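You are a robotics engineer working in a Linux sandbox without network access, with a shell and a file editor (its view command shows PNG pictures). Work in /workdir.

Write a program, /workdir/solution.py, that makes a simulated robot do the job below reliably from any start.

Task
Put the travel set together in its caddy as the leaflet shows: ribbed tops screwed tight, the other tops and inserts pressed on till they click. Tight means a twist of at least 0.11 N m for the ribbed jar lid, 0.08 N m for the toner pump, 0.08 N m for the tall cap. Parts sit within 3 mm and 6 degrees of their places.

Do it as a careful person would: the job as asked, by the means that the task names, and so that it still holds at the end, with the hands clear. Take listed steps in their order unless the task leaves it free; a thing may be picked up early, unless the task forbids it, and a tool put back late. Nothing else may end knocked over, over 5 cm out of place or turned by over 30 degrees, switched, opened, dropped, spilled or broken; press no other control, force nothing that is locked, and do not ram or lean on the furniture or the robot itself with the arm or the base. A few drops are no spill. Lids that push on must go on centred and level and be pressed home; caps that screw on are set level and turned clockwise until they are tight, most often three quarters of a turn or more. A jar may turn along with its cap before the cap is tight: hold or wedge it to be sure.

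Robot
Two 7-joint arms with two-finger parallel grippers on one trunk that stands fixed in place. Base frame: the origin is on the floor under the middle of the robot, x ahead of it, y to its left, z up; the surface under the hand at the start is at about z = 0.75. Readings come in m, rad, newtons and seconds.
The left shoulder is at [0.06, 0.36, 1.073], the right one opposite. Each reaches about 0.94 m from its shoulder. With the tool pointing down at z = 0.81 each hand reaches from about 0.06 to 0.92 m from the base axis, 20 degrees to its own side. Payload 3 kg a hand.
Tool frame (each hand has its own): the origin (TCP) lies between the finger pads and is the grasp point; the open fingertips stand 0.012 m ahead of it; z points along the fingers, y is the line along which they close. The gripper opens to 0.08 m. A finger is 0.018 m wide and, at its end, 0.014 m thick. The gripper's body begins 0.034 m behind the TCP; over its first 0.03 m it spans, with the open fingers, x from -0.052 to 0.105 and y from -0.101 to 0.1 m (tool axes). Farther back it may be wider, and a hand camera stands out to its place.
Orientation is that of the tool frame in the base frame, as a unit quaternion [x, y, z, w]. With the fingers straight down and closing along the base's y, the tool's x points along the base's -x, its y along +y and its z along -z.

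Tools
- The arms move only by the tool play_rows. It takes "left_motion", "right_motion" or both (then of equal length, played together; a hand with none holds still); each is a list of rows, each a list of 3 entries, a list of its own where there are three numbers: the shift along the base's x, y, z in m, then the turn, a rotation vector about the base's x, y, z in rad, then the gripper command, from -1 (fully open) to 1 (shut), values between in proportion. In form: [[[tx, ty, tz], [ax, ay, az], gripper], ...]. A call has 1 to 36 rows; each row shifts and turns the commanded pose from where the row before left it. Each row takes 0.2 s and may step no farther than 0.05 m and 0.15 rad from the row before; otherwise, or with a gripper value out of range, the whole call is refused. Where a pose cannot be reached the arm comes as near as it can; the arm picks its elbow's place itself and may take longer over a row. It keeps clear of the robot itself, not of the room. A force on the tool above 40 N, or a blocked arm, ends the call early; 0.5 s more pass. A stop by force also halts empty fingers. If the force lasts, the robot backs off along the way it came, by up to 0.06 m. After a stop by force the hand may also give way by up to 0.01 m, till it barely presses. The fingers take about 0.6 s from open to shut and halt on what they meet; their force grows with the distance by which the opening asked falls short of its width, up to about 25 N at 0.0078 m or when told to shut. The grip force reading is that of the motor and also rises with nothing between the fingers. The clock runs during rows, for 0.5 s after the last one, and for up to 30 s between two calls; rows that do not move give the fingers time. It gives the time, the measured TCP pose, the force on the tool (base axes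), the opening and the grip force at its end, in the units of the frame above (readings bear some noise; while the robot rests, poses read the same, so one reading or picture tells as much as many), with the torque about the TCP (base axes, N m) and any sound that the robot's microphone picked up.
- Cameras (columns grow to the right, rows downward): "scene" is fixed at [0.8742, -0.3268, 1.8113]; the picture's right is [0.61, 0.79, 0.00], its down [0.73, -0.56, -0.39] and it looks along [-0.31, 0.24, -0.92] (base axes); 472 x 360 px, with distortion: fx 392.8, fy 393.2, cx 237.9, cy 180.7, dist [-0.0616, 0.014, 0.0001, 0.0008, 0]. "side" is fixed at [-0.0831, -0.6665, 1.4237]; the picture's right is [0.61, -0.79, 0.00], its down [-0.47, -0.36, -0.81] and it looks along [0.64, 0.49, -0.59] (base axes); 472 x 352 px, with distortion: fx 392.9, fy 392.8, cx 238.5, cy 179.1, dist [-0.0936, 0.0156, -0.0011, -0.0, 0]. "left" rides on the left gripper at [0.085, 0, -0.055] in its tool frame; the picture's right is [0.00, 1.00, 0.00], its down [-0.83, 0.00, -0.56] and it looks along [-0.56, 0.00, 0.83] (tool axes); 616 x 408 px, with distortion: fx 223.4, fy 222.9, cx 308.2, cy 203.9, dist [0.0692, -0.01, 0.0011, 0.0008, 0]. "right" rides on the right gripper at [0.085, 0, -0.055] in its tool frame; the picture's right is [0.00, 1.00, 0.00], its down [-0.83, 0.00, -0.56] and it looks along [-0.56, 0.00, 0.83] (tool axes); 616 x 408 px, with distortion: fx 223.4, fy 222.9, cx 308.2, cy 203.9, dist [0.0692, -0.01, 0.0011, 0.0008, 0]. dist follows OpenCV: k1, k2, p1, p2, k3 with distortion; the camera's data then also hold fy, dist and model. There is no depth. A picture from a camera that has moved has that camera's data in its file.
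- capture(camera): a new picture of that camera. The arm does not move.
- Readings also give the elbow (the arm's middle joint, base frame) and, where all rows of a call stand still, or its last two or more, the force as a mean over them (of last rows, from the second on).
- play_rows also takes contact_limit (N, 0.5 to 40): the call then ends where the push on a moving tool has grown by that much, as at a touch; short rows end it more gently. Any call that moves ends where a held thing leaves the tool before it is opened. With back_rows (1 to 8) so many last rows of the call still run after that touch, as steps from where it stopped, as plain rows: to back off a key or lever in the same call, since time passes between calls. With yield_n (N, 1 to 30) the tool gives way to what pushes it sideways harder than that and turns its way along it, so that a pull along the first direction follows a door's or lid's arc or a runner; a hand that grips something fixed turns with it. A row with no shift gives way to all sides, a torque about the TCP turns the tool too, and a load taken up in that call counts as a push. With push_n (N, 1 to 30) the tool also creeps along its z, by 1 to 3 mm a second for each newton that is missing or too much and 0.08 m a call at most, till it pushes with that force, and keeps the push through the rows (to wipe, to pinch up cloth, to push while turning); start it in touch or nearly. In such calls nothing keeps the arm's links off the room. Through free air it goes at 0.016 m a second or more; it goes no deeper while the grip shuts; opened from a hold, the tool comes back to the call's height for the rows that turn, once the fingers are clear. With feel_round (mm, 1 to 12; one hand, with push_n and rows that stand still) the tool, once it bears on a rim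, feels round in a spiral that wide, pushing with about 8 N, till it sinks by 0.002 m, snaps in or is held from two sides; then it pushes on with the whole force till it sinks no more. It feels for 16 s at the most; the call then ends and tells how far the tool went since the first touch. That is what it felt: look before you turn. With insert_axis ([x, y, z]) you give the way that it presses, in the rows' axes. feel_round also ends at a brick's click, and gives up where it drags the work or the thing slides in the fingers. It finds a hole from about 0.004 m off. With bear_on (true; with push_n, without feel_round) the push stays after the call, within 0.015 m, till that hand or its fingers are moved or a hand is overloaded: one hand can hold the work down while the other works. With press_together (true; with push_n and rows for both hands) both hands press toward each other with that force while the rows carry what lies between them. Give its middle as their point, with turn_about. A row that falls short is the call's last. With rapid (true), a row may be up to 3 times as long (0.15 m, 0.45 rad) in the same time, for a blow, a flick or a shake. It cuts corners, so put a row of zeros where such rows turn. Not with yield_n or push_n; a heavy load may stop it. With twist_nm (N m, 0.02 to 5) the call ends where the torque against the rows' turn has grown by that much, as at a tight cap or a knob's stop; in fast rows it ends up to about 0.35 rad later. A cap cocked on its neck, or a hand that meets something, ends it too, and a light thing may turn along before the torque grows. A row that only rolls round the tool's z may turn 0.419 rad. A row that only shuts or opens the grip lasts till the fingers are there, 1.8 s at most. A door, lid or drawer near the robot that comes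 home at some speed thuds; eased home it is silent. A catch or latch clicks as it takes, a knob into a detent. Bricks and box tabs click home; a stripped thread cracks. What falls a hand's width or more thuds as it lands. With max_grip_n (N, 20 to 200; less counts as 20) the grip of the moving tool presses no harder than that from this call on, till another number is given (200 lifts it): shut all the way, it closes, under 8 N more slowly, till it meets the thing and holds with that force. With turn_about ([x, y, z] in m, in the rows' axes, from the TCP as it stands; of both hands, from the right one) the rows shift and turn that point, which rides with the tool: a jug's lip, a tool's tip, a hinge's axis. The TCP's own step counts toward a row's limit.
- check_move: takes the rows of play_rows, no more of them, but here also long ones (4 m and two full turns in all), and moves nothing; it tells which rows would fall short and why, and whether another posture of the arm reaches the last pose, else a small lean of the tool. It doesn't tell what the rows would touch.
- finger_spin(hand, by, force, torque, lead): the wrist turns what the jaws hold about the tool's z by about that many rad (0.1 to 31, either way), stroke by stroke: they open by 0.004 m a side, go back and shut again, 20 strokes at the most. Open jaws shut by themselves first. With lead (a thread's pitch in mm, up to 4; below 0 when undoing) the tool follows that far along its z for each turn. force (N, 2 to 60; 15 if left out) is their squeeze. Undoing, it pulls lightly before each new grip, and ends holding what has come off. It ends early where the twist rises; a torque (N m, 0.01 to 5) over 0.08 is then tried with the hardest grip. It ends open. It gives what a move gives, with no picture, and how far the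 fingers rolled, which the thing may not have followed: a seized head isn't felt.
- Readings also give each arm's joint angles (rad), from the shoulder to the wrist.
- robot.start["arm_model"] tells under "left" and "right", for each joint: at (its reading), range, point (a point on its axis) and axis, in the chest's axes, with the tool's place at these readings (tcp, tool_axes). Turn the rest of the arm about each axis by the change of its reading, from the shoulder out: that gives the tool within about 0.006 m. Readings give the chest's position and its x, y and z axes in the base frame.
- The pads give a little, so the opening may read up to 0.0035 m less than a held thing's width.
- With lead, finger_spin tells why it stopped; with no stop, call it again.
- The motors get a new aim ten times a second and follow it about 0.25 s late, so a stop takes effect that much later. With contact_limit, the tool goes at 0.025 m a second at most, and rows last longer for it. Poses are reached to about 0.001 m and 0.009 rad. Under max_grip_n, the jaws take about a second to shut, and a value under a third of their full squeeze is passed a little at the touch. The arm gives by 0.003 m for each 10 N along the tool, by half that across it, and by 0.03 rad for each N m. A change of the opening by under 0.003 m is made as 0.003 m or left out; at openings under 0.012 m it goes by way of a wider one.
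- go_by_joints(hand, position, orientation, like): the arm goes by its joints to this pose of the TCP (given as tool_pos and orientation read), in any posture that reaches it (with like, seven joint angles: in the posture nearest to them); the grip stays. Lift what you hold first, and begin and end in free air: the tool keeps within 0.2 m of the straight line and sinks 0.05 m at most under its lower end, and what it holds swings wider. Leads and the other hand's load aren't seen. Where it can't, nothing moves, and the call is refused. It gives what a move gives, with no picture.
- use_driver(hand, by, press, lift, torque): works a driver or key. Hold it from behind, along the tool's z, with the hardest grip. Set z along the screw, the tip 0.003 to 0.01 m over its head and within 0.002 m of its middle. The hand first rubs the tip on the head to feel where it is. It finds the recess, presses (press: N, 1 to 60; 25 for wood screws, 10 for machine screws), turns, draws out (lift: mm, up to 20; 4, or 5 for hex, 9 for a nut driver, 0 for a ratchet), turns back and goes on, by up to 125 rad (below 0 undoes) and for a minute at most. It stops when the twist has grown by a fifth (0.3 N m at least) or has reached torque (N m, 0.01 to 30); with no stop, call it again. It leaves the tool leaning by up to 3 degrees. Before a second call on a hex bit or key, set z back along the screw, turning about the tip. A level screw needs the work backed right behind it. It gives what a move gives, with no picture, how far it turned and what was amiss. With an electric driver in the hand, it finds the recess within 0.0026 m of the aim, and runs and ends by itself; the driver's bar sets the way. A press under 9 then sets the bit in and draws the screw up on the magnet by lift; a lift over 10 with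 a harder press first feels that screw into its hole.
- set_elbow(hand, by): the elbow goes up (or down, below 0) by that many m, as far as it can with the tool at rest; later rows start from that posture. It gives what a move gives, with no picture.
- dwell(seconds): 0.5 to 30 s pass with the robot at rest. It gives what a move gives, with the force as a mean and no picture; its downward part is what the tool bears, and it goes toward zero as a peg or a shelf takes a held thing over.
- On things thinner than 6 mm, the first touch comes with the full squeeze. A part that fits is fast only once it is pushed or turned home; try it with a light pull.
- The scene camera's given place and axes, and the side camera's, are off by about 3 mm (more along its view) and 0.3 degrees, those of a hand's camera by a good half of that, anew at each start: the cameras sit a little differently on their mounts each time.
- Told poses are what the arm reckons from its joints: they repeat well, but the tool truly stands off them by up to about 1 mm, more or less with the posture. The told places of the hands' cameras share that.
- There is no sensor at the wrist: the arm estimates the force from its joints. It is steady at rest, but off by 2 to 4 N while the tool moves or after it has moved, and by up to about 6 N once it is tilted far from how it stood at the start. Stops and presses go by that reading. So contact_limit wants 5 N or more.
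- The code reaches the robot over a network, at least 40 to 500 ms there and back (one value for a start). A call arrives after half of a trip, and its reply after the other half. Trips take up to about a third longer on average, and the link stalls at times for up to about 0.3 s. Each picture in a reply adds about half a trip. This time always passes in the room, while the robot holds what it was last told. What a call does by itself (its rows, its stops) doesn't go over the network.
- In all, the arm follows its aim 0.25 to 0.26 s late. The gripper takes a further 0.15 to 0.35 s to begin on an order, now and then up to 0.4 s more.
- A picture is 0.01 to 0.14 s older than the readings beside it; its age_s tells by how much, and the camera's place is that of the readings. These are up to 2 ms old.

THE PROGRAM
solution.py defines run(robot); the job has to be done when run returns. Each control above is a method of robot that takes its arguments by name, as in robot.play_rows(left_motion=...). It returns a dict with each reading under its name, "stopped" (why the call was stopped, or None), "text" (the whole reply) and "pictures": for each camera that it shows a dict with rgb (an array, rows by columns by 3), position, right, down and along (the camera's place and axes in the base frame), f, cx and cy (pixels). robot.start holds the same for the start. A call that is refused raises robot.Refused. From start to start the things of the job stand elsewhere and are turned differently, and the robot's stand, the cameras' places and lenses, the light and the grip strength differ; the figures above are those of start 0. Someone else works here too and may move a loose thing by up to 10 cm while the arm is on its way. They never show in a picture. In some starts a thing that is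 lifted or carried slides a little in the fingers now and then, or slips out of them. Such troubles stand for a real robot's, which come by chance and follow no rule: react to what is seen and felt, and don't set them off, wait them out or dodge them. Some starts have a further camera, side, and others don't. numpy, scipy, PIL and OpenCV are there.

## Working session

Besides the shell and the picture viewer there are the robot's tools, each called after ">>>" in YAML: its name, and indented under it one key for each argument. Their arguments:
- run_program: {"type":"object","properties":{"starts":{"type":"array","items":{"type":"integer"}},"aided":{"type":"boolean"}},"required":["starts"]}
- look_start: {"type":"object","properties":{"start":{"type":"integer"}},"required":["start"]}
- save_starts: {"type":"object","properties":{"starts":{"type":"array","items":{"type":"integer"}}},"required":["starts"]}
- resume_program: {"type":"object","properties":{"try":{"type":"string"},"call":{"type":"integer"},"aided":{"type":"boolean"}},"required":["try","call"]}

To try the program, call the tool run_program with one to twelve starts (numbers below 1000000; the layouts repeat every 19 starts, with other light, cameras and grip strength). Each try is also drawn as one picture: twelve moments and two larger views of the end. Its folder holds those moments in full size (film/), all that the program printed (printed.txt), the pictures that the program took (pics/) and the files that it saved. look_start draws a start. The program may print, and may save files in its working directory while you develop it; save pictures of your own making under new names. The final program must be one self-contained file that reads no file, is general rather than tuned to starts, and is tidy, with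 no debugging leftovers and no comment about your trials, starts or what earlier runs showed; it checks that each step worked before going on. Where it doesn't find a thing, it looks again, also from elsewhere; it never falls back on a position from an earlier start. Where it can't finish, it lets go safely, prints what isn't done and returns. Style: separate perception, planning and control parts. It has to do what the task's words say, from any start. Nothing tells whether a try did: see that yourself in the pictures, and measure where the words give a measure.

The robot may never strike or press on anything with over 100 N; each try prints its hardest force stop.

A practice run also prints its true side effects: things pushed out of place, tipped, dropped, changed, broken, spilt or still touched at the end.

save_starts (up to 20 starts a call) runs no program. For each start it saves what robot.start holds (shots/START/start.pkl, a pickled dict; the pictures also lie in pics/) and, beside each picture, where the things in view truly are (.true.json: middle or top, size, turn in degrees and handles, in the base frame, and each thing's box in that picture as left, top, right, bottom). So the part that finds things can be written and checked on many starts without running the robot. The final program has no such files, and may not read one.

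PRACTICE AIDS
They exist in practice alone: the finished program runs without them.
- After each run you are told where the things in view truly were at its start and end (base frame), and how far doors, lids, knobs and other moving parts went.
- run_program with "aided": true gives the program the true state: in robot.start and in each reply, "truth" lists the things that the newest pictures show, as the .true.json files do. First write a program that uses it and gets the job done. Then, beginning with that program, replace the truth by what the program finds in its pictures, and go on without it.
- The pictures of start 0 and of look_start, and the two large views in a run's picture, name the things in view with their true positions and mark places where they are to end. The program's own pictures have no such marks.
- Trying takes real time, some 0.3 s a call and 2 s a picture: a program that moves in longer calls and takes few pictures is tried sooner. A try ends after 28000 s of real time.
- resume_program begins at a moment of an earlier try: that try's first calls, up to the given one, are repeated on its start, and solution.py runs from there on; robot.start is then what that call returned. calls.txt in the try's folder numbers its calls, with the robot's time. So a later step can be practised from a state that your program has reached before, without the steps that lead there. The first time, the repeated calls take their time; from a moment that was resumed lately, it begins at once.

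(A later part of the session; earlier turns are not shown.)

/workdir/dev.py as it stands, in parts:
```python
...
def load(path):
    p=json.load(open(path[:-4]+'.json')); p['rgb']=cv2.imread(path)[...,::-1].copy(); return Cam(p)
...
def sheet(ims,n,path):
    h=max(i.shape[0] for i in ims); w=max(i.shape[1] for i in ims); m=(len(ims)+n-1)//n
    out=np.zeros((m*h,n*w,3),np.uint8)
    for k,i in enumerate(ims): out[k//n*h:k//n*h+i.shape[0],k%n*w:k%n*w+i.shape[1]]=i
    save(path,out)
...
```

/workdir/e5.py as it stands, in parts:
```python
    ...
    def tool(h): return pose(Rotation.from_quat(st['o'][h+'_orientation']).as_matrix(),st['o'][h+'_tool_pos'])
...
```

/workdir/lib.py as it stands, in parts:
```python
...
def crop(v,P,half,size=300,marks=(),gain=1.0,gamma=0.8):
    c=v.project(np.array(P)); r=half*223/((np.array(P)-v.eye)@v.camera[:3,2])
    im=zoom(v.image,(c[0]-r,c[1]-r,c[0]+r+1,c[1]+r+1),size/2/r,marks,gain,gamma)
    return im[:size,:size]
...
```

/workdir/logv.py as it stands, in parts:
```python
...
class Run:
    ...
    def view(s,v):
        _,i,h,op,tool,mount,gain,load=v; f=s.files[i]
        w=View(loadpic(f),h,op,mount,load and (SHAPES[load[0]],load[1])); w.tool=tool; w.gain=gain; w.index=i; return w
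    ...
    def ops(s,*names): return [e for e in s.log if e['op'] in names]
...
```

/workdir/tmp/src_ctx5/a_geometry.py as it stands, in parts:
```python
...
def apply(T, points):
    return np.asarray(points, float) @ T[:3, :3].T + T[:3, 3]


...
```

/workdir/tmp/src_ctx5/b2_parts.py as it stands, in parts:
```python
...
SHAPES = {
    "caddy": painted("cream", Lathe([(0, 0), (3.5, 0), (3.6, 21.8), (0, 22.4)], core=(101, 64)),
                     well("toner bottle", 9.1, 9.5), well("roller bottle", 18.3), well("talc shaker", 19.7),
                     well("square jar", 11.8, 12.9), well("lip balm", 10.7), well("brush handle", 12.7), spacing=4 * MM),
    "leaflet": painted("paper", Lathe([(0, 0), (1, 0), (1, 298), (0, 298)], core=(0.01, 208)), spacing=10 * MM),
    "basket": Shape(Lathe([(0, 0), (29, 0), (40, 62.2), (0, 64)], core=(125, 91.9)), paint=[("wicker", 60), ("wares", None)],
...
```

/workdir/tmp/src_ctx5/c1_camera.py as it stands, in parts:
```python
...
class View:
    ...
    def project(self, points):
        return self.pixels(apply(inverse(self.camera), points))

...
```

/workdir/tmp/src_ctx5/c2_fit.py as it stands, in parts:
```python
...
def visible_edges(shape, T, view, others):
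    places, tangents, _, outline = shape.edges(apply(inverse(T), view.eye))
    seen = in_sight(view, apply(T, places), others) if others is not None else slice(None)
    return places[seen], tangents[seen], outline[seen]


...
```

>>> run_program:
  starts: [0,3,4,7,11,13]
  aided: true

```text
start 0: the program ran to its end; ended at 592 s after 326 calls; force stops 0; side effects: none; picture: runs/029_start0/film.png
truly, at the start (base frame, m): travel caddy middle [0.58, -0.167, 0.762], turned -92.0 degrees; square jar middle [0.566, -0.008, 0.776], turned -147.0 degrees; cream refill middle [0.573, 0.151, 0.779], turned 156.0 degrees; toner bottle middle [0.656, -0.01, 0.798], turned 145.0 degrees; lip balm middle [0.586, 0.09, 0.781], turned -67.0 degrees; roller bottle middle [0.461, 0.131, 0.788], turned -28.0 degrees; roller ball middle [0.608, -0.314, 0.766], turned -21.0 degrees; talc shaker middle [0.531, -0.339, 0.789], turned 40.0 degrees; brush handle middle [0.602, -0.412, 0.783], turned 142.0 degrees; ribbed jar lid middle [0.436, 0.009, 0.767], turned -159.0 degrees; toner pump middle [0.505, 0.216, 0.769], turned 147.0 degrees; pump button middle [0.439, 0.189, 0.763], turned 26.0 degrees; narrow cover middle [0.701, 0.3, 0.762], turned -89.0 degrees; balm cap middle [0.549, 0.272, 0.76], turned 1.0 degrees; ball holder middle [0.474, 0.074, 0.766], turned 3.0 degrees; tall cap middle [0.457, -0.315, 0.772], turned -173.0 degrees
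truly, at the end (base frame, m): travel caddy middle [0.58, -0.167, 0.762], turned -92.0 degrees; square jar middle [0.549, -0.097, 0.776], turned -93.0 degrees; cream refill middle [0.534, 0.08, 0.779], turned 170.0 degrees; toner bottle middle [0.656, -0.01, 0.798], turned 145.0 degrees; lip balm middle [0.546, -0.165, 0.781], turned -70.0 degrees; roller bottle middle [0.461, 0.131, 0.788], turned -28.0 degrees; roller ball middle [0.608, -0.314, 0.766], turned -21.0 degrees; talc shaker middle [0.531, -0.339, 0.789], turned 40.0 degrees; brush handle middle [0.543, -0.233, 0.783], turned 178.0 degrees; ribbed jar lid middle [0.436, 0.009, 0.767], turned -159.0 degrees; toner pump middle [0.503, 0.213, 0.769], turned -130.0 degrees; pump button middle [0.439, 0.189, 0.763], turned 26.0 degrees; narrow cover middle [0.701, 0.3, 0.762], turned -89.0 degrees; balm cap middle [0.549, 0.272, 0.76], turned 1.0 degrees; ball holder middle [0.474, 0.074, 0.766], turned 3.0 degrees; tall cap middle [0.457, -0.315, 0.772], turned -173.0 degrees
Setback: the brush head does not go in.
Setback: the brush head does not go in.
Setback: the brush head does not go in.
Setback: the brush head does not go in.
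Setback: the brush head does not go in.
Setback: the brush head does not go in.
Traceback (most recent call last):
  File "solution.py", line 2371, in run
    try: _run(Recorder(robot))
         ~~~~^^^^^^^^^^^^^^^^^
  File "solution.py", line 2314, in run
    assembler.work()
    ~~~~~~~~~~~~~~^^
  File "solution.py", line 2308, in work
    self.place(name)
    ~~~~~~~~~~^^^^^^
  File "solution.py", line 2340, in g
    r = f(self, *a, **k); e['result'] = _plain(r); return r
  File "solution.py", line 2299, in place
    self.carry_out(plan)
    ~~~~~~~~~~~~~~^^^^^^
  File "solution.py", line 2247, in carry_out
    arm = self.pick(plan)
  File "solution.py", line 2340, in g
    r = f(self, *a, **k); e['result'] = _plain(r); return r
  File "solution.py", line 2080, in pick
    if not self.observer.confirm(name, views) or self.scene.missing:
           ~~~~~~~~~~~~~~~~~~~~~^^^^^^^^^^^^^
  File "solution.py", line 2340, in g
    r = f(self, *a, **k); e['result'] = _plain(r); return r
  File "solution.py", line 1232, in confirm
    evidence, others, before = self.evidence(views, (name,)), scene.things((name,)), scene.poses[name]
                                                                                     ~~~~~~~~~~~^^^^^^
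KeyError: 'cream refill'
t=591 calls=326 cpu=46

start 3: the program ran to its end; ended at 622 s after 316 calls; force stops 94, the hardest at 53 N; side effects: ts head is still touched; picture: runs/029_start3/film.png
truly, at the start (base frame, m): travel caddy middle [0.49, -0.116, 0.762], turned 117.0 degrees; square jar middle [0.484, 0.093, 0.776], turned 155.0 degrees; cream refill middle [0.435, 0.169, 0.779], turned 167.0 degrees; toner bottle middle [0.609, 0.207, 0.798], turned 175.0 degrees; lip balm middle [0.503, 0.194, 0.781], turned -37.0 degrees; roller bottle middle [0.583, 0.15, 0.788], turned -90.0 degrees; roller ball middle [0.46, -0.269, 0.766], turned 12.0 degrees; talc shaker middle [0.577, -0.288, 0.789], turned 24.0 degrees; brush handle middle [0.544, -0.358, 0.783], turned 49.0 degrees; ribbed jar lid middle [0.415, 0.073, 0.767], turned -90.0 degrees; toner pump middle [0.526, 0.269, 0.769], turned 20.0 degrees; pump button middle [0.41, 0.21, 0.763], turned -90.0 degrees; narrow cover middle [0.637, 0.089, 0.764], turned -99.0 degrees; balm cap middle [0.483, 0.286, 0.767], turned 89.0 degrees; ball holder middle [0.563, 0.099, 0.766], turned 82.0 degrees; tall cap middle [0.395, -0.427, 0.774], turned -29.0 degrees
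truly, at the end (base frame, m): travel caddy middle [0.49, -0.116, 0.762], turned 117.0 degrees; square jar middle [0.552, -0.161, 0.776], turned 118.0 degrees; cream refill middle [0.435, 0.169, 0.779], turned 167.0 degrees; toner bottle middle [0.609, 0.207, 0.798], turned 175.0 degrees; lip balm middle [0.521, -0.101, 0.781], turned -49.0 degrees; roller bottle middle [0.583, 0.15, 0.788], turned -90.0 degrees; roller ball middle [0.461, -0.268, 0.766], turned 12.0 degrees; talc shaker middle [0.578, -0.288, 0.789], turned 24.0 degrees; brush handle middle [0.42, -0.619, 1.066], turned -21.0 degrees; ribbed jar lid middle [0.415, 0.073, 0.767], turned -90.0 degrees; toner pump middle [0.528, 0.266, 0.769], turned -59.0 degrees; pump button middle [0.41, 0.21, 0.763], turned -90.0 degrees; narrow cover middle [0.637, 0.089, 0.764], turned -99.0 degrees; balm cap middle [0.483, 0.286, 0.767], turned 89.0 degrees; ball holder middle [0.563, 0.099, 0.766], turned 82.0 degrees; tall cap middle [0.396, -0.427, 0.774], turned -29.0 degrees
nd did not get through.
Setback: the right hand did not get through.
Setback: the right hand did not get through.
Setback: the right hand did not get through.
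Setback: the right hand did not get through.
Setback: the right hand did not get through.
Setback: the right hand did not get through.
Setback: the right hand did not get through.
Setback: the right hand did not get through.
Setback: the right hand did not get through.
Setback: the right hand did not get through.
Setback: the right hand did not get through.
Setback: the right hand did not get through.
Setback: the right hand did not get through.
Setback: the right hand did not get through.
Setback: the right hand did not get through.
Setback: the right hand did not get through.
Setback: the right hand did not get through.
Setback: the right hand did not get through.
Setback: the right hand did not get through.
Setback: the right hand did not get through.
Setback: the right hand did not get through.
Setback: the right hand did not get through.
Setback: the right hand did not get through.
Setback: the right hand did not get through.
Setback: the right hand did not get through.
Setback: the right hand did not get through.
Setback: the right hand did not get through.
Setback: the right hand did not get through.
Setback: the right hand did not get through.
Setback: the right hand did not get through.
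Setback: the right hand did not get through.
Setback: the right hand did not get through.
Setback: the right hand did not get through.
Setback: the right hand did not get through.
Setback: the right hand did not get through.
Setback: the right hand did not get through.
Setback: the right hand did not get through.
Setback: the right hand did not get through.
Setback: the right hand did not get through.
Setback: the right hand did not get through.
Setback: the right hand did not get through.
Setback: the right hand did not get through.
Setback: the right hand did not get through.
Setback: the right hand did not get through.
Setback: the right hand did not get through.
Setback: the right hand did not get through.
Setback: the right hand did not get through.
Setback: the right hand did not get through.
Setback: the right hand did not get through.
Setback: the right hand did not get through.
Not done: brush head, cream refill, wide cover, balm cap, jar lid, talc shaker, roller bottle, toner bottle, sifter, ball holder, toner pump, talc cap, roller ball, pump button, tall cap, narrow cover.
t=622 calls=316 cpu=117

start 4: the program ran to its end; ended at 124 s after 63 calls; force stops 0; side effects: none; picture: runs/029_start4/film.png
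truly, at the start (base frame, m): travel caddy middle [0.627, -0.022, 0.762], turned -91.0 degrees; square jar middle [0.578, 0.125, 0.776], turned -84.0 degrees; cream refill middle [0.615, 0.306, 0.779], turned 85.0 degrees; toner bottle middle [0.674, 0.101, 0.786], turned -92.0 degrees; lip balm middle [0.639, 0.26, 0.781], turned 169.0 degrees; roller bottle middle [0.712, 0.245, 0.788], turned 110.0 degrees; roller ball middle [0.529, -0.298, 0.766], turned 88.0 degrees; talc shaker middle [0.699, -0.232, 0.789], turned -173.0 degrees; brush handle middle [0.529, -0.147, 0.762], turned 54.0 degrees; ribbed jar lid middle [0.531, 0.227, 0.767], turned 96.0 degrees; toner pump middle [0.721, 0.356, 0.769], turned 132.0 degrees; pump button middle [0.543, 0.281, 0.763], turned -176.0 degrees; narrow cover middle [0.506, 0.393, 0.768], turned -102.0 degrees; balm cap middle [0.622, 0.385, 0.767], turned 154.0 degrees; ball holder middle [0.566, 0.338, 0.766], turned 179.0 degrees; tall cap middle [0.493, -0.166, 0.773], turned -143.0 degrees
truly, at the end (base frame, m): travel caddy middle [0.627, -0.022, 0.762], turned -91.0 degrees; square jar middle [0.578, 0.125, 0.776], turned -84.0 degrees; cream refill middle [0.615, 0.306, 0.779], turned 85.0 degrees; toner bottle middle [0.674, 0.101, 0.786], turned -92.0 degrees; lip balm middle [0.639, 0.26, 0.781], turned 169.0 degrees; roller bottle middle [0.712, 0.245, 0.788], turned 110.0 degrees; roller ball middle [0.529, -0.298, 0.766], turned 88.0 degrees; talc shaker middle [0.699, -0.232, 0.789], turned -173.0 degrees; brush handle middle [0.502, 0.003, 0.777], turned -169.0 degrees; ribbed jar lid middle [0.531, 0.227, 0.767], turned 96.0 degrees; toner pump middle [0.721, 0.356, 0.769], turned 132.0 degrees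; pump button middle [0.543, 0.281, 0.763], turned -176.0 degrees; narrow cover middle [0.506, 0.393, 0.768], turned -102.0 degrees; balm cap middle [0.622, 0.385, 0.767], turned 154.0 degrees; ball holder middle [0.566, 0.338, 0.766], turned 179.0 degrees; tall cap middle [0.493, -0.166, 0.773], turned -143.0 degrees
Traceback (most recent call last):
  File "solution.py", line 2371, in run
    try: _run(Recorder(robot))
         ~~~~^^^^^^^^^^^^^^^^^
  File "solution.py", line 2314, in run
    assembler.work()
    ~~~~~~~~~~~~~~^^
  File "solution.py", line 2308, in work
    self.place(name)
    ~~~~~~~~~~^^^^^^
  File "solution.py", line 2340, in g
    r = f(self, *a, **k); e['result'] = _plain(r); return r
  File "solution.py", line 2299, in place
    self.carry_out(plan)
    ~~~~~~~~~~~~~~^^^^^^
  File "solution.py", line 2247, in carry_out
    arm = self.pick(plan)
  File "solution.py", line 2340, in g
    r = f(self, *a, **k); e['result'] = _plain(r); return r
  File "solution.py", line 2080, in pick
    if not self.observer.confirm(name, views) or self.scene.missing:
           ~~~~~~~~~~~~~~~~~~~~~^^^^^^^^^^^^^
  File "solution.py", line 2340, in g
    r = f(self, *a, **k); e['result'] = _plain(r); return r
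  File "solution.py", line 1232, in confirm
    evidence, others, before = self.evidence(views, (name,)), scene.things((name,)), scene.poses[name]
                                                                                     ~~~~~~~~~~~^^^^^^
KeyError: 'brush handle'
t=124 calls=62 cpu=32

start 7: the program ran to its end; ended at 402 s after 200 calls; force stops 3, the hardest at 46 N; side effects: none; picture: runs/029_start7/film.png
truly, at the start (base frame, m): travel caddy middle [0.562, -0.118, 0.762], turned -134.0 degrees; square jar middle [0.451, 0.206, 0.776], turned 111.0 degrees; cream refill middle [0.443, 0.138, 0.779], turned -91.0 degrees; toner bottle middle [0.615, 0.064, 0.798], turned -91.0 degrees; lip balm middle [0.539, 0.188, 0.781], turned -157.0 degrees; roller bottle middle [0.646, 0.155, 0.788], turned 8.0 degrees; roller ball middle [0.589, -0.316, 0.766], turned 60.0 degrees; talc shaker middle [0.657, -0.347, 0.789], turned 73.0 degrees; brush handle middle [0.6, -0.371, 0.783], turned 104.0 degrees; ribbed jar lid middle [0.513, 0.061, 0.767], turned 121.0 degrees; toner pump middle [0.65, 0.325, 0.763], turned 85.0 degrees; pump button middle [0.564, 0.226, 0.763], turned 123.0 degrees; narrow cover middle [0.418, 0.304, 0.766], turned -66.0 degrees; balm cap middle [0.506, 0.281, 0.767], turned 59.0 degrees; ball holder middle [0.559, 0.134, 0.766], turned 168.0 degrees; tall cap middle [0.523, -0.375, 0.774], turned 39.0 degrees
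truly, at the end (base frame, m): travel caddy middle [0.562, -0.118, 0.762], turned -134.0 degrees; square jar middle [0.584, -0.045, 0.776], turned 46.0 degrees; cream refill middle [0.443, 0.138, 0.779], turned -91.0 degrees; toner bottle middle [0.615, 0.064, 0.798], turned -91.0 degrees; lip balm middle [0.538, -0.095, 0.781], turned -174.0 degrees; roller bottle middle [0.646, 0.155, 0.788], turned 8.0 degrees; roller ball middle [0.589, -0.317, 0.766], turned 60.0 degrees; talc shaker middle [0.657, -0.348, 0.789], turned 73.0 degrees; brush handle middle [0.467, -0.26, 0.767], turned 174.0 degrees; ribbed jar lid middle [0.513, 0.061, 0.767], turned 121.0 degrees; toner pump middle [0.65, 0.325, 0.763], turned 85.0 degrees; pump button middle [0.564, 0.226, 0.763], turned 123.0 degrees; narrow cover middle [0.418, 0.304, 0.766], turned -66.0 degrees; balm cap middle [0.506, 0.281, 0.767], turned 59.0 degrees; ball holder middle [0.559, 0.134, 0.766], turned 168.0 degrees; tall cap middle [0.523, -0.375, 0.774], turned 39.0 degrees
Setback: the brush head does not go in.
Setback: the brush head does not go in.
Setback: the brush head does not go in.
Setback: the right hand did not get through.
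Setback: the right hand did not get through.
Setback: the right hand did not get through.
Traceback (most recent call last):
  File "solution.py", line 2371, in run
    try: _run(Recorder(robot))
         ~~~~^^^^^^^^^^^^^^^^^
  File "solution.py", line 2314, in run
    assembler.work()
    ~~~~~~~~~~~~~~^^
  File "solution.py", line 2308, in work
    self.place(name)
    ~~~~~~~~~~^^^^^^
  File "solution.py", line 2340, in g
    r = f(self, *a, **k); e['result'] = _plain(r); return r
  File "solution.py", line 2299, in place
    self.carry_out(plan)
    ~~~~~~~~~~~~~~^^^^^^
  File "solution.py", line 2247, in carry_out
    arm = self.pick(plan)
  File "solution.py", line 2340, in g
    r = f(self, *a, **k); e['result'] = _plain(r); return r
  File "solution.py", line 2080, in pick
    if not self.observer.confirm(name, views) or self.scene.missing:
           ~~~~~~~~~~~~~~~~~~~~~^^^^^^^^^^^^^
  File "solution.py", line 2340, in g
    r = f(self, *a, **k); e['result'] = _plain(r); return r
  File "solution.py", line 1232, in confirm
    evidence, others, before = self.evidence(views, (name,)), scene.things((name,)), scene.poses[name]
                                                                                     ~~~~~~~~~~~^^^^^^
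KeyError: 'brush head'
t=401 calls=200 cpu=34

start 11: the program ran to its end; ended at 882 s after 581 calls; force stops 0; side effects: none; picture: runs/029_start11/film.png
truly, at the start (base frame, m): travel caddy middle [0.582, -0.078, 0.762], turned -90.0 degrees; square jar middle [0.535, 0.075, 0.776], turned -62.0 degrees; cream refill middle [0.634, 0.096, 0.779], turned 66.0 degrees; toner bottle middle [0.483, 0.245, 0.798], turned 11.0 degrees; lip balm middle [0.562, 0.161, 0.781], turned 164.0 degrees; roller bottle middle [0.657, 0.185, 0.788], turned -125.0 degrees; roller ball middle [0.625, -0.344, 0.766], turned -118.0 degrees; talc shaker middle [0.645, -0.275, 0.789], turned -117.0 degrees; brush handle middle [0.572, -0.199, 0.775], turned -44.0 degrees; ribbed jar lid middle [0.465, 0.123, 0.767], turned -90.0 degrees; toner pump middle [0.641, 0.343, 0.769], turned 79.0 degrees; pump button middle [0.585, 0.196, 0.763], turned 178.0 degrees; narrow cover middle [0.562, 0.313, 0.768], turned 128.0 degrees; balm cap middle [0.508, 0.371, 0.76], turned -176.0 degrees; ball holder middle [0.566, 0.254, 0.766], turned 170.0 degrees; tall cap middle [0.446, -0.329, 0.774], turned -87.0 degrees
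truly, at the end (base frame, m): travel caddy middle [0.578, -0.067, 0.762], turned -89.0 degrees; square jar middle [0.543, 0.0, 0.776], turned -88.0 degrees; cream refill middle [0.543, 0.0, 0.783], turned 53.0 degrees; toner bottle middle [0.483, 0.245, 0.798], turned 11.0 degrees; lip balm middle [0.545, -0.068, 0.781], turned 105.0 degrees; roller bottle middle [0.657, 0.185, 0.788], turned -125.0 degrees; roller ball middle [0.625, -0.344, 0.766], turned -118.0 degrees; talc shaker middle [0.457, -0.54, 0.783], turned 176.0 degrees; brush handle middle [0.546, -0.136, 0.783], turned -121.0 degrees; ribbed jar lid middle [0.465, 0.123, 0.767], turned -90.0 degrees; toner pump middle [0.641, 0.343, 0.769], turned 79.0 degrees; pump button middle [0.585, 0.196, 0.763], turned 178.0 degrees; narrow cover middle [0.562, 0.313, 0.768], turned 128.0 degrees; balm cap middle [0.508, 0.371, 0.76], turned -176.0 degrees; ball holder middle [0.566, 0.254, 0.766], turned 170.0 degrees; tall cap middle [0.446, -0.329, 0.774], turned -87.0 degrees
Setback: the brush head does not go in.
Setback: the brush head does not go in.
Setback: the brush head does not go in.
Setback: the brush head is not quite where it seemed to be.
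Setback: the brush head does not go in.
Setback: the brush head does not go in.
Setback: the brush head does not go in.
Setback: the brush head does not go in.
Setback: the brush head cannot be brought to its place as it is held.
Setback: the cream refill has been moved.
Setback: the cream refill has been moved.
Setback: the cream refill is not quite where it seemed to be.
Setback: the fingers did not get hold of the cream refill.
Setback: the cream refill is not quite where it seemed to be.
Setback: the cream refill has been moved.
Setback: the cream refill has been moved.
Setback: the cream refill is not quite where it seemed to be.
Setback: the cream refill is not quite where it seemed to be.
Setback: the cream refill has been moved.
Setback: the fingers did not get hold of the cream refill.
Traceback (most recent call last):
  File "solution.py", line 2371, in run
    try: _run(Recorder(robot))
         ~~~~^^^^^^^^^^^^^^^^^
  File "solution.py", line 2314, in run
    assembler.work()
    ~~~~~~~~~~~~~~^^
  File "solution.py", line 2308, in work
    self.place(name)
    ~~~~~~~~~~^^^^^^
  File "solution.py", line 2340, in g
    r = f(self, *a, **k); e['result'] = _plain(r); return r
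  File "solution.py", line 2299, in place
    self.carry_out(plan)
    ~~~~~~~~~~~~~~^^^^^^
  File "solution.py", line 2247, in carry_out
    arm = self.pick(plan)
  File "solution.py", line 2340, in g
    r = f(self, *a, **k); e['result'] = _plain(r); return r
  File "solution.py", line 2080, in pick
    if not self.observer.confirm(name, views) or self.scene.missing:
           ~~~~~~~~~~~~~~~~~~~~~^^^^^^^^^^^^^
  File "solution.py", line 2340, in g
    r = f(self, *a, **k); e['result'] = _plain(r); return r
  File "solution.py", line 1232, in confirm
    evidence, others, before = self.evidence(views, (name,)), scene.things((name,)), scene.poses[name]
                                                                                     ~~~~~~~~~~~^^^^^^
KeyError: 'cream refill'
t=882 calls=581 cpu=155

start 13: the program ran to its end; ended at 913 s after 531 calls; force stops 0; side effects: ts seat is still touched; picture: runs/029_start13/film.png
truly, at the start (base frame, m): travel caddy middle [0.359, -0.069, 0.762], turned -92.0 degrees; square jar middle [0.367, 0.14, 0.776], turned -173.0 degrees; cream refill middle [0.321, 0.213, 0.779], turned 71.0 degrees; toner bottle middle [0.428, 0.121, 0.798], turned -91.0 degrees; lip balm middle [0.249, 0.166, 0.781], turned 170.0 degrees; roller bottle middle [0.406, 0.263, 0.788], turned -169.0 degrees; roller ball middle [0.251, -0.239, 0.766], turned 48.0 degrees; talc shaker middle [0.417, -0.309, 0.789], turned 142.0 degrees; brush handle middle [0.459, -0.185, 0.762], turned -177.0 degrees; ribbed jar lid middle [0.263, 0.094, 0.767], turned 52.0 degrees; toner pump middle [0.463, 0.299, 0.763], turned -152.0 degrees; pump button middle [0.299, 0.279, 0.763], turned 123.0 degrees; narrow cover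 middle [0.26, 0.3, 0.768], turned -92.0 degrees; balm cap middle [0.355, 0.309, 0.767], turned -113.0 degrees; ball holder middle [0.449, 0.193, 0.766], turned -104.0 degrees; tall cap middle [0.282, -0.375, 0.774], turned 28.0 degrees
truly, at the end (base frame, m): travel caddy middle [0.359, -0.069, 0.762], turned -92.0 degrees; square jar middle [0.328, 0.001, 0.776], turned 179.0 degrees; cream refill middle [0.328, 0.001, 0.783], turned 28.0 degrees; toner bottle middle [0.396, -0.002, 0.798], turned -92.0 degrees; lip balm middle [0.325, -0.067, 0.781], turned 153.0 degrees; roller bottle middle [0.416, -0.095, 0.806], turned -155.0 degrees; roller ball middle [0.251, -0.239, 0.766], turned 48.0 degrees; talc shaker middle [0.391, -0.138, 0.789], turned 149.0 degrees; brush handle middle [0.459, -0.185, 0.762], turned -177.0 degrees; ribbed jar lid middle [0.328, 0.001, 0.801], turned 151.0 degrees; toner pump middle [0.463, 0.299, 0.763], turned -152.0 degrees; pump button middle [0.299, 0.279, 0.763], turned 123.0 degrees; narrow cover middle [0.26, 0.3, 0.768], turned -92.0 degrees; balm cap middle [0.325, -0.067, 0.8], turned -62.0 degrees; ball holder middle [0.421, 0.62, 1.088], turned -135.0 degrees; tall cap middle [0.282, -0.375, 0.774], turned 28.0 degrees
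Setback: the square jar slipped out of the right hand.
Setback: the jar lid does not go in.
Setback: the talc shaker slipped out of the left hand.
Setback: the left hand did not get through.
Setback: the left hand did not get through.
Setback: the left hand did not get through.
Setback: the left hand did not get through.
Setback: the left hand did not get through.
Setback: the left hand did not get through.
Setback: the left hand did not get through.
Setback: the left hand did not get through.
Setback: the left hand did not get through.
Setback: the place for the ball holder is not to be seen.
Not done: brush handle, brush head, wide cover, ball holder, toner pump, talc cap, roller ball, pump button, tall cap, narrow cover.
t=913 calls=531 cpu=117
```

```bash
cd /workdir; python logv.py 29_0 60 130 c | grep -v capture | sed -n '/next_move brush head/,$p' | head -42 | cut -c1-190; cat > t.py <<'EOF'
from logv import *
R=Run('29_0'); ims=[]
e=[e for e in R.ops('confirm') if e['args'][0]=='brush head'][0]
for v in e['args'][1]:
    v=R.view(v); T=e['after']['brush head']; sh=SHAPES['brush head']; P=visible_edges(sh,T,v,[])[0]
    ims.append(crop(v,apply(T,sh.heart),0.035,400,[(v.project(apply(T,P)),(255,0,0))]))
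for e in [e for e in R.ops('follow_socket') if e['args'][0]=='brush head'][:1]:
  for v in e['args'][2]:
    v=R.view(v); T=e['after']['brush handle']; sh=SHAPES['brush handle']; P=visible_edges(sh,T,v,[])[0]
    G=v.tool@v.load[1]; Q=visible_edges(v.load[0],G,v,None)[0]
    ims.append(crop(v,apply(T,[0,0,.05]),0.035,400,[(v.project(apply(T,P)),(255,0,0))]))
    ims.append(crop(v,G[:3,3],0.035,400,[(v.project(apply(G,Q)),(255,0,0))]))
sheet(ims,3,'tmp/a.png')
EOF
python t.py
```

```text
87 t191 next_move brush head -> brush head right lean 0 w32 seat cpu 1
      88 t196 play r n14 d=[ -30.  -380.4   -2.4] -> [ 518.  -476.9  831.3] yaw 64 lean 0.2 F=[-1 -1  2] Mz 0.07 w56.6 g0  
      90 t198 play r n4 d=[-26.1 -54.2 -15. ] -> [ 492.5 -531.1  816.3] yaw 64 lean 0.1 F=[ 0 -1  0] Mz -0.03 w49.8 g0  
91 t198 confirm brush head True: p=[ 492. -532.  768.] tilt 0 -> p=[ 493. -531.  769.] tilt 0
      92 t202 play r n4 d=[  0.5   0.1 -44.7] conta=8-> [ 492.5 -531.   771.7] yaw 64 lean 0.1 F=[-2  0  0] Mz -0.06 w49.8 g0  
      93 t204 play r n2 d=[0. 0. 0.] -> [ 492.4 -530.9  771.8] yaw 64 lean 0.1 F=[-1  0  0] Mz -0.10 w30.0 g26  
      94 t205 play r n2 d=[ 0.  0. 20.] -> [ 493.  -530.9  790.8] yaw 64 lean 0.3 F=[-1  0 -1] Mz 0.01 w30.0 g25  
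94 t205 insert ['right', 'seat']  ERR Setback('the brush head does not go in') (39s)
      95 t207 play r n4 d=[  0.    0.  148.7] -> [ 493.1 -530.9  940. ] yaw 64 lean 0.1 F=[ 0  0 -1] Mz 0.01 w30.0 g25  
      96 t210 go_b r n0 d= -> [ 502.7 -189.9  940.2] yaw 133 lean 0.7 F=[-1 -2  2] Mz 0.00 w30.0 g25  
      97 t212 play r n4 d=[ -0.5  -0.3 -79.7] -> [ 501.1 -190.4  860.2] yaw 133 lean 0.9 F=[-2 -1  0] Mz -0.06 w30.0 g25  
      99 t214 play r n4 d=[ 41.8 -43.9 -14.9] -> [ 543.3 -234.   845.5] yaw 133 lean 0.8 F=[-1 -1 -1] Mz -0.06 w30.0 g25  
100 t214 grip_seen brush head d=[0. 0. 0.] rot 0.0
100 t214 follow_socket brush head True caddy [-0.1  0.4 -0.4] e=[-0.7  0.1 -0.9] tilt  brush handle [ 0.1  0.3 -0.4] e=[ 0.  0. -0.] tilt 0/0
      101 t216 play r n3 d=[ -0.7   0.3 -15.4] -> [ 542.9 -234.2  830.2] yaw 133 lean 0.3 F=[ 0 -1  0] Mz -0.11 w30.0 g25  
      102 t219 play r n10 d=[ -0.    0.1 -14.3] conta=7-> [ 543.8 -234.2  823.9] yaw 133 lean 0.3 F=[-2  0  1] Mz -0.06 w30.0 g25 stopped in row 8 (right hand): the force 
      103 t220 play r n2 d=[ 0.   0.  18.2] -> [ 543.  -233.8  841.1] yaw 133 lean 0.3 F=[-1  0 -2] Mz -0.13 w30.0 g25  
      104 t222 play r n3 d=[ 0.   0.  98.2] -> [ 542.5 -234.4  938.6] yaw 133 lean 0.3 F=[ 0  0 -3] Mz 0.04 w30.0 g26  
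      105 t224 go_b r n0 d= -> [ 492.4 -201.7  940.6] yaw 148 lean 0.2 F=[-1 -2  0] Mz -0.03 w30.0 g25  
      106 t226 play r n4 d=[ -0.   -0.3 -80.5] -> [ 492.3 -202.1  859.8] yaw 148 lean 0.2 F=[-1  0 -2] Mz -0.10 w30.0 g25  
      108 t228 play r n4 d=[ 50.5 -31.8 -14.9] -> [ 542.7 -234.2  845. ] yaw 148 lean 0.4 F=[-1  0  0] Mz -0.06 w30.0 g25  
109 t228 grip_seen brush head d=[0. 0. 0.] rot 0.0
109 t228 follow_socket brush head True caddy [ 0.1 -0.1  0.3] e=[-0.6 -0.  -0.6] tilt  brush handle [0.2 0.  0.5] e=[0.2 0.1 0.5] tilt 0/0
      110 t230 play r n3 d=[  0.2   0.1 -14.5] -> [ 543.  -233.9  830. ] yaw 148 lean 0.3 F=[-1  0  0] Mz -0.02 w30.0 g24  
      111 t233 play r n10 d=[  0.    0.  -14.1] conta=7-> [ 544.1 -233.9  823.7] yaw 148 lean 0.2 F=[-1  0  1] Mz -0.02 w30.0 g25 stopped in row 9 (right hand): the force 
      112 t234 play r n2 d=[ 0.   0.  18.9] -> [ 543.3 -234.1  842.7] yaw 148 lean 0.3 F=[ 0 -2 -2] Mz -0.07 w30.0 g25  
      113 t236 play r n4 d=[-51.3  32.   18. ] -> [ 491.5 -202.6  859.9] yaw 148 lean 0.3 F=[ 0  0 -1] Mz -0.11 w30.0 g25  
      115 t238 play r n4 d=[ 50.8 -31.7 -14.8] -> [ 542.8 -233.1  846.3] yaw 148 lean 0.3 F=[-1  0 -1] Mz 0.02 w30.0 g25  
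116 t238 grip_seen brush head d=[0. 0. 0.] rot 0.0
116 t238 follow_socket brush head True caddy [0.1 0.  0.1] e=[-0.5  0.  -0.5] tilt  brush handle [ 0.1 -0.   0.2] e=[-0.7  0.1  0.6] tilt 
      117 t240 play r n3 d=[  0.2  -0.2 -15.1] -> [ 542.7 -233.3  830.5] yaw 148 lean 0.3 F=[-2  0 -1] Mz -0.11 w30.0 g25  
      118 t243 play r n10 d=[  0.1  -0.2 -14.2] conta=7-> [ 543.8 -233.7  823.7] yaw 148 lean 0.3 F=[-2  0  1] Mz -0.06 w30.0 g25 stopped in row 9 (right hand): the force 
      119 t244 play r n2 d=[ 0.   0.  19.1] -> [ 542.7 -233.5  841.9] yaw 148 lean 0.3 F=[ 0  0 -1] Mz -0.08 w30.0 g25  
119 t244 set_down ['right', 'floor']  (12s)
      120 t249 play r n11 d=[-107.7   98.5  -47.3] -> [ 434.7 -135.4  795.1] yaw -150 lean 0.6 F=[-1  0  0] Mz -0.06 w30.0 g25  
121 t249 grip_seen brush head d=[0. 0. 0.] rot 0.0
      122 t251 play r n1 d=[  0.3   0.1 -22. ] conta=7-> [ 434.6 -135.2  773.1] yaw -150 lean 0.6 F=[ 0 -1  1] Mz -0.04 w30.0 g25  
      123 t253 play r n6 d=[ 0.4  0.  -9. ] conta=7-> [ 435.6 -135.   765.1] yaw -150 lean 0.5 F=[-1  0  1] Mz 0.06 w30.0 g25 stopped in row 6 (right hand): the force 
      124 t255 play r n2 d=[0. 0. 0.] -> [ 435.6 -134.9  765.1] yaw -150 lean 0.5 F=[-1  0  1] Mz 0.04 w41.0 g0  
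      125 t256 play r n2 d=[-0.3 -0.3 45. ] -> [ 435.2 -135.9  809.8] yaw -150 lean 0.5 F=[ 0 -1  0] Mz 0.03 w41.0 g0  
125 t256 next_move brush head -> brush head right lean 0 w32 seat cpu 1
      126 t263 play r n24 d=[46.7 39.  15. ] -> [481.6 -95.9 825.6] yaw 40 lean 0.2 F=[-2 -2  0] Mz -0.05 w41.0 g0  
```

View /workdir/tmp/a.png

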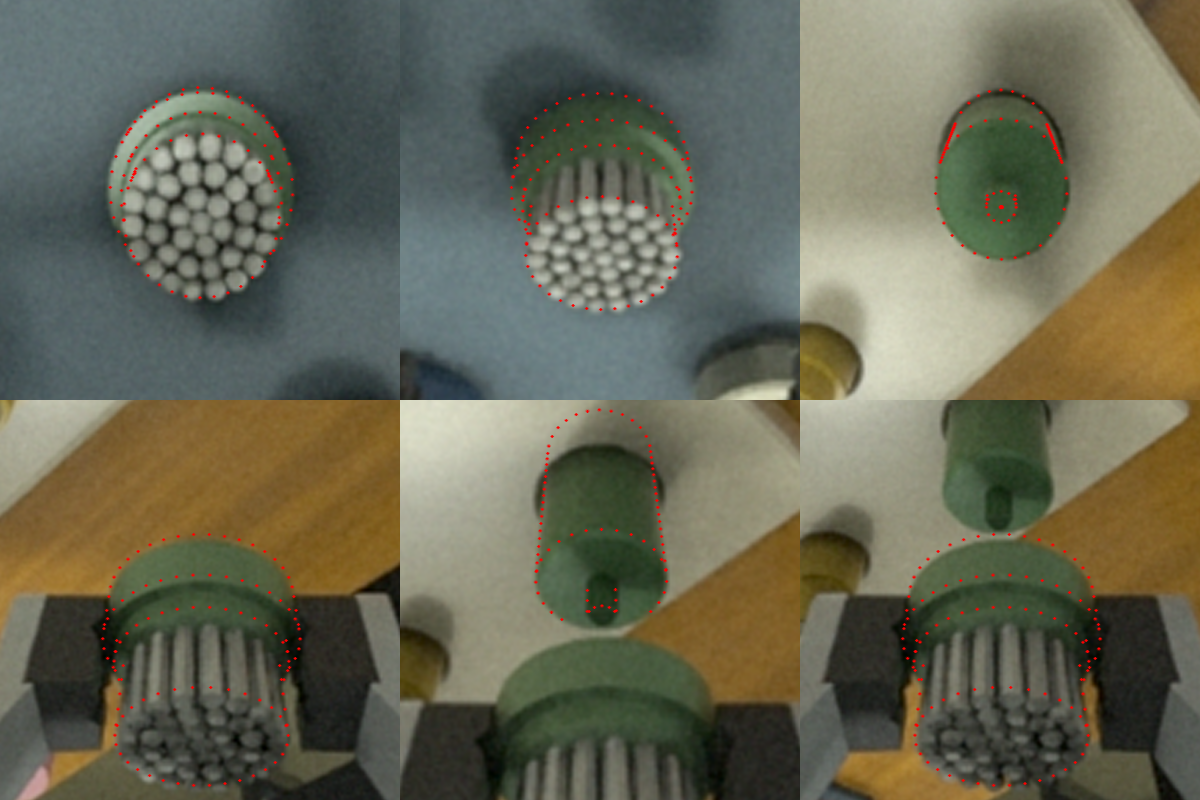

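```bash
cd /workdir && ls runs | head -40 | tr '\n' ' '; grep -n -i -A22 "head" runs/008_start0/printed.txt | cut -c1-170 | head -70
```

```text
002_start0 003_start0 004_start0 004_start13 004_start4 005_start0 006_start0 006_start1 006_start10 006_start11 006_start2 006_start3 006_start4 006_start5 006_start6 006_start7 006_start8 006_start9 007_start12 007_start13 007_start14 007_start15 007_start16 007_start17 007_start18 007_start20 007_start25 007_start27 008_start0 009_start0 010_start0 011_start0 012_start0 013_start0 014_start0 015_start0 016_start0 017_start0 018_start0 019_start0 22:head on handle (foot 14 under) 826.2:-0.2 825.0:-0.3 824.2:-0.2 823.4:2.2 822.6:2.5 822.1:4.0 821.9:4.7 821.6:5.9 821.4:8.1 821.4:8.2 820.6:9.1 819.7:10.4 819.5:12.3 8
23-  end t=242 p=[ 544.7 -232.4  811.3] cz=801.0 yaw=0.1 F=[-1.6 -2.5 19.1] Mz=-0.05 w=30.8 
24-picked t=255 p=[ 531.1 -602.5  771.2] cz=770.0 yaw=-0.0 F=[-0.9  0.2  1.9] Mz=-0.13 w=33.4 
25:cover on head (foot 20 under) 834.8:0.2 833.9:0.4 832.8:0.4 831.8:0.3 831.0:-0.1 830.3:0.0 830.0:1.4 829.4:2.0 829.3:3.9 829.1:6.2 828.9:7.5 828.8:9.7 828.6:11.5 827.8
26-  end t=299 p=[ 545.9 -232.7  827.4] cz=813.0 yaw=0.0 F=[-4.6 -2.3 29.9] Mz=-0.06 w=31.9 
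27-picked t=310 p=[ 530.8 -338.3  802.3] cz=802.0 yaw=-0.0 F=[-2.2  0.1 -0.3] Mz=-0.06 w=37.6 
28-talc in well (foot 46 under) 802.3:2.3 802.2:5.0 802.2:5.1 802.2:7.1 802.0:9.2 801.9:10.8 801.9:13.1
29-  end t=329 p=[ 611.2 -235.4  801.9] cz=795.0 yaw=0.1 F=[-2.8  0.9 11.4] Mz=-0.01 w=37.6 
30-picked t=341 p=[ 487.7 -462.3  774.9] cz=775.0 yaw=-0.0 F=[-1.6  0.3  1.5] Mz=-0.08 w=30.8 
31-sifter (foot 19 under) 841.5:0.3 840.7:-0.3 839.6:0.2 838.8:0.5 837.8:-0.1 836.8:0.1 836.1:1.2 835.9:2.8 835.8:4.6 835.7:7.1 835.6:9.0 835.4:11.5 835.4:13.4 835.3:15.3
32-  end t=384 p=[ 613.  -235.   833.3] cz=819.0 yaw=-0.0 F=[-2.8 -1.  28.7] Mz=0.00 w=30.8 
33-picked t=396 p=[ 568.7 -485.9  773.2] cz=772.0 yaw=20.1 F=[-1.8  1.1  0.7] Mz=0.00 w=36.9 
34-talc cap (foot 16 under) 846.0:1.0 844.9:1.6 843.8:1.2 839.1:-7.2 838.3:-7.5 837.2:-7.5 836.3:-7.2 835.4:-7.1 834.9:-5.2 834.3:-2.4 834.2:-2.4 834.0:-0.5 833.6:1.4 833
35-  end t=441 p=[ 613.3 -234.9  829. ] cz=817.0 yaw=0.2 F=[-1.4 -2.2 21.7] Mz=-0.05 w=36.9 
```

```bash
cd /workdir && grep -E "head on|cover on head|^sifter|talc cap \(|holder" runs/008_start0/printed.txt | cut -c1-420; grep -h -E "holder|button|narrow" runs/01[0-9]_start0/printed.txt runs/02[0-7]_start0/printed.txt | cut -c1-330 | head -12
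```

```text
head on handle (foot 14 under) 826.2:-0.2 825.0:-0.3 824.2:-0.2 823.4:2.2 822.6:2.5 822.1:4.0 821.9:4.7 821.6:5.9 821.4:8.1 821.4:8.2 820.6:9.1 819.7:10.4 819.5:12.3 819.0:14.3 816.2:8.3 815.6:10.1 815.5:13.1 815.5:15.0 815.1:17.1 815.1:17.1 814.1:16.9 814.1:19.1 812.7:18.0 812.5:20.5 811.3:19.3
cover on head (foot 20 under) 834.8:0.2 833.9:0.4 832.8:0.4 831.8:0.3 831.0:-0.1 830.3:0.0 830.0:1.4 829.4:2.0 829.3:3.9 829.1:6.2 828.9:7.5 828.8:9.7 828.6:11.5 827.8:12.5 827.7:12.4 827.7:16.4 827.4:18.2 827.4:20.3 827.3:22.6 827.3:22.4 827.5:24.9 827.4:26.5 827.4:28.7
sifter (foot 19 under) 841.5:0.3 840.7:-0.3 839.6:0.2 838.8:0.5 837.8:-0.1 836.8:0.1 836.1:1.2 835.9:2.8 835.8:4.6 835.7:7.1 835.6:9.0 835.4:11.5 835.4:13.4 835.3:15.3 835.3:15.1 834.2:15.6 834.1:17.0 834.1:18.8 834.0:22.2 833.8:23.7 833.7:26.0 833.4:28.0 833.3:30.3
talc cap (foot 16 under) 846.0:1.0 844.9:1.6 843.8:1.2 839.1:-7.2 838.3:-7.5 837.2:-7.5 836.3:-7.2 835.4:-7.1 834.9:-5.2 834.3:-2.4 834.2:-2.4 834.0:-0.5 833.6:1.4 833.4:2.7 833.4:2.4 831.8:2.8 831.7:4.8 831.5:6.4 831.3:6.5 831.1:8.9 831.0:11.3 831.0:13.2 831.1:15.2 830.9:16.5 829.0:15.3
holder (20) 845.8:-0.1 844.7:0.3 843.7:0.2 842.6:0.2 842.1:1.2 841.7:2.1 840.9:2.8 840.7:3.2 840.4:4.5 840.1:6.1 840.0:6.2 839.6:7.7 838.9:8.6 838.7:9.2 838.3:10.3 837.9:12.4 837.8:12.3 837.5:13.4 833.8:11.4 833.8:11.5 833.8:13.7 833.8:14.8
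button t=679 p=[475.  137.3 855.9] cz=855.9 yaw=140.4 F=[-0.6  0.1 -0.1] Mz=0.04 w=17.5 left hand out of reach, approached as far as the arm can: row 12 (row 12: joint 2, 7 at its end (1 is at the shoulder); short by 0.0 m and 0.0 rad) | stops so far: 1, the hardest at 40 N
button 877.7:0.1 876.8:0.5 875.6:0.7 874.4:0.8 873.6:0.5 872.7:0.6 871.7:0.4 870.9:0.7 869.8:0.6 868.9:0.7 867.7:0.4 866.9:0.7 866.0:0.7 864.5:0.4 863.6:0.4 862.6:0.4 861.6:0.7 860.7:1.0 859.7:0.8 858.8:0.9 857.6:0.6 856.8:0.6
button 877.6:-0.1 876.8:0.3 875.8:0.3 874.7:0.4 873.6:0.6 872.5:0.9 871.5:0.6 870.5:1.2 869.4:1.0 868.7:1.4 867.4:1.3 866.4:0.7 865.9:2.8 865.8:4.6 865.7:5.7 864.7:6.3heard: snap 864.6:8.0 864.6:9.4 864.6:11.0 864.6:12.9 864.5:14.2 864.5:15.6
narrow cover [0.618, -0.101, 0.857] 0 pump button [0.618, -0.101, 0.857] 0
roller ball [0.616, -0.168, 0.833] 31 ball holder [0.616, -0.168, 0.823] 0
roller ball [0.616, -0.168, 0.833] 33 ball holder [0.616, -0.168, 0.823] 0
roller ball [0.615, -0.168, 0.833] 29 ball holder [0.615, -0.168, 0.823] 0
roller ball [0.616, -0.168, 0.833] 29 ball holder [0.616, -0.168, 0.823] 0
roller ball [0.616, -0.169, 0.833] 18 ball holder [0.615, -0.168, 0.823] 0
roller ball [0.616, -0.168, 0.833] 18 ball holder [0.615, -0.168, 0.823] 0
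roller ball [0.615, -0.169, 0.833] 34 ball holder [0.615, -0.168, 0.823] 0
```

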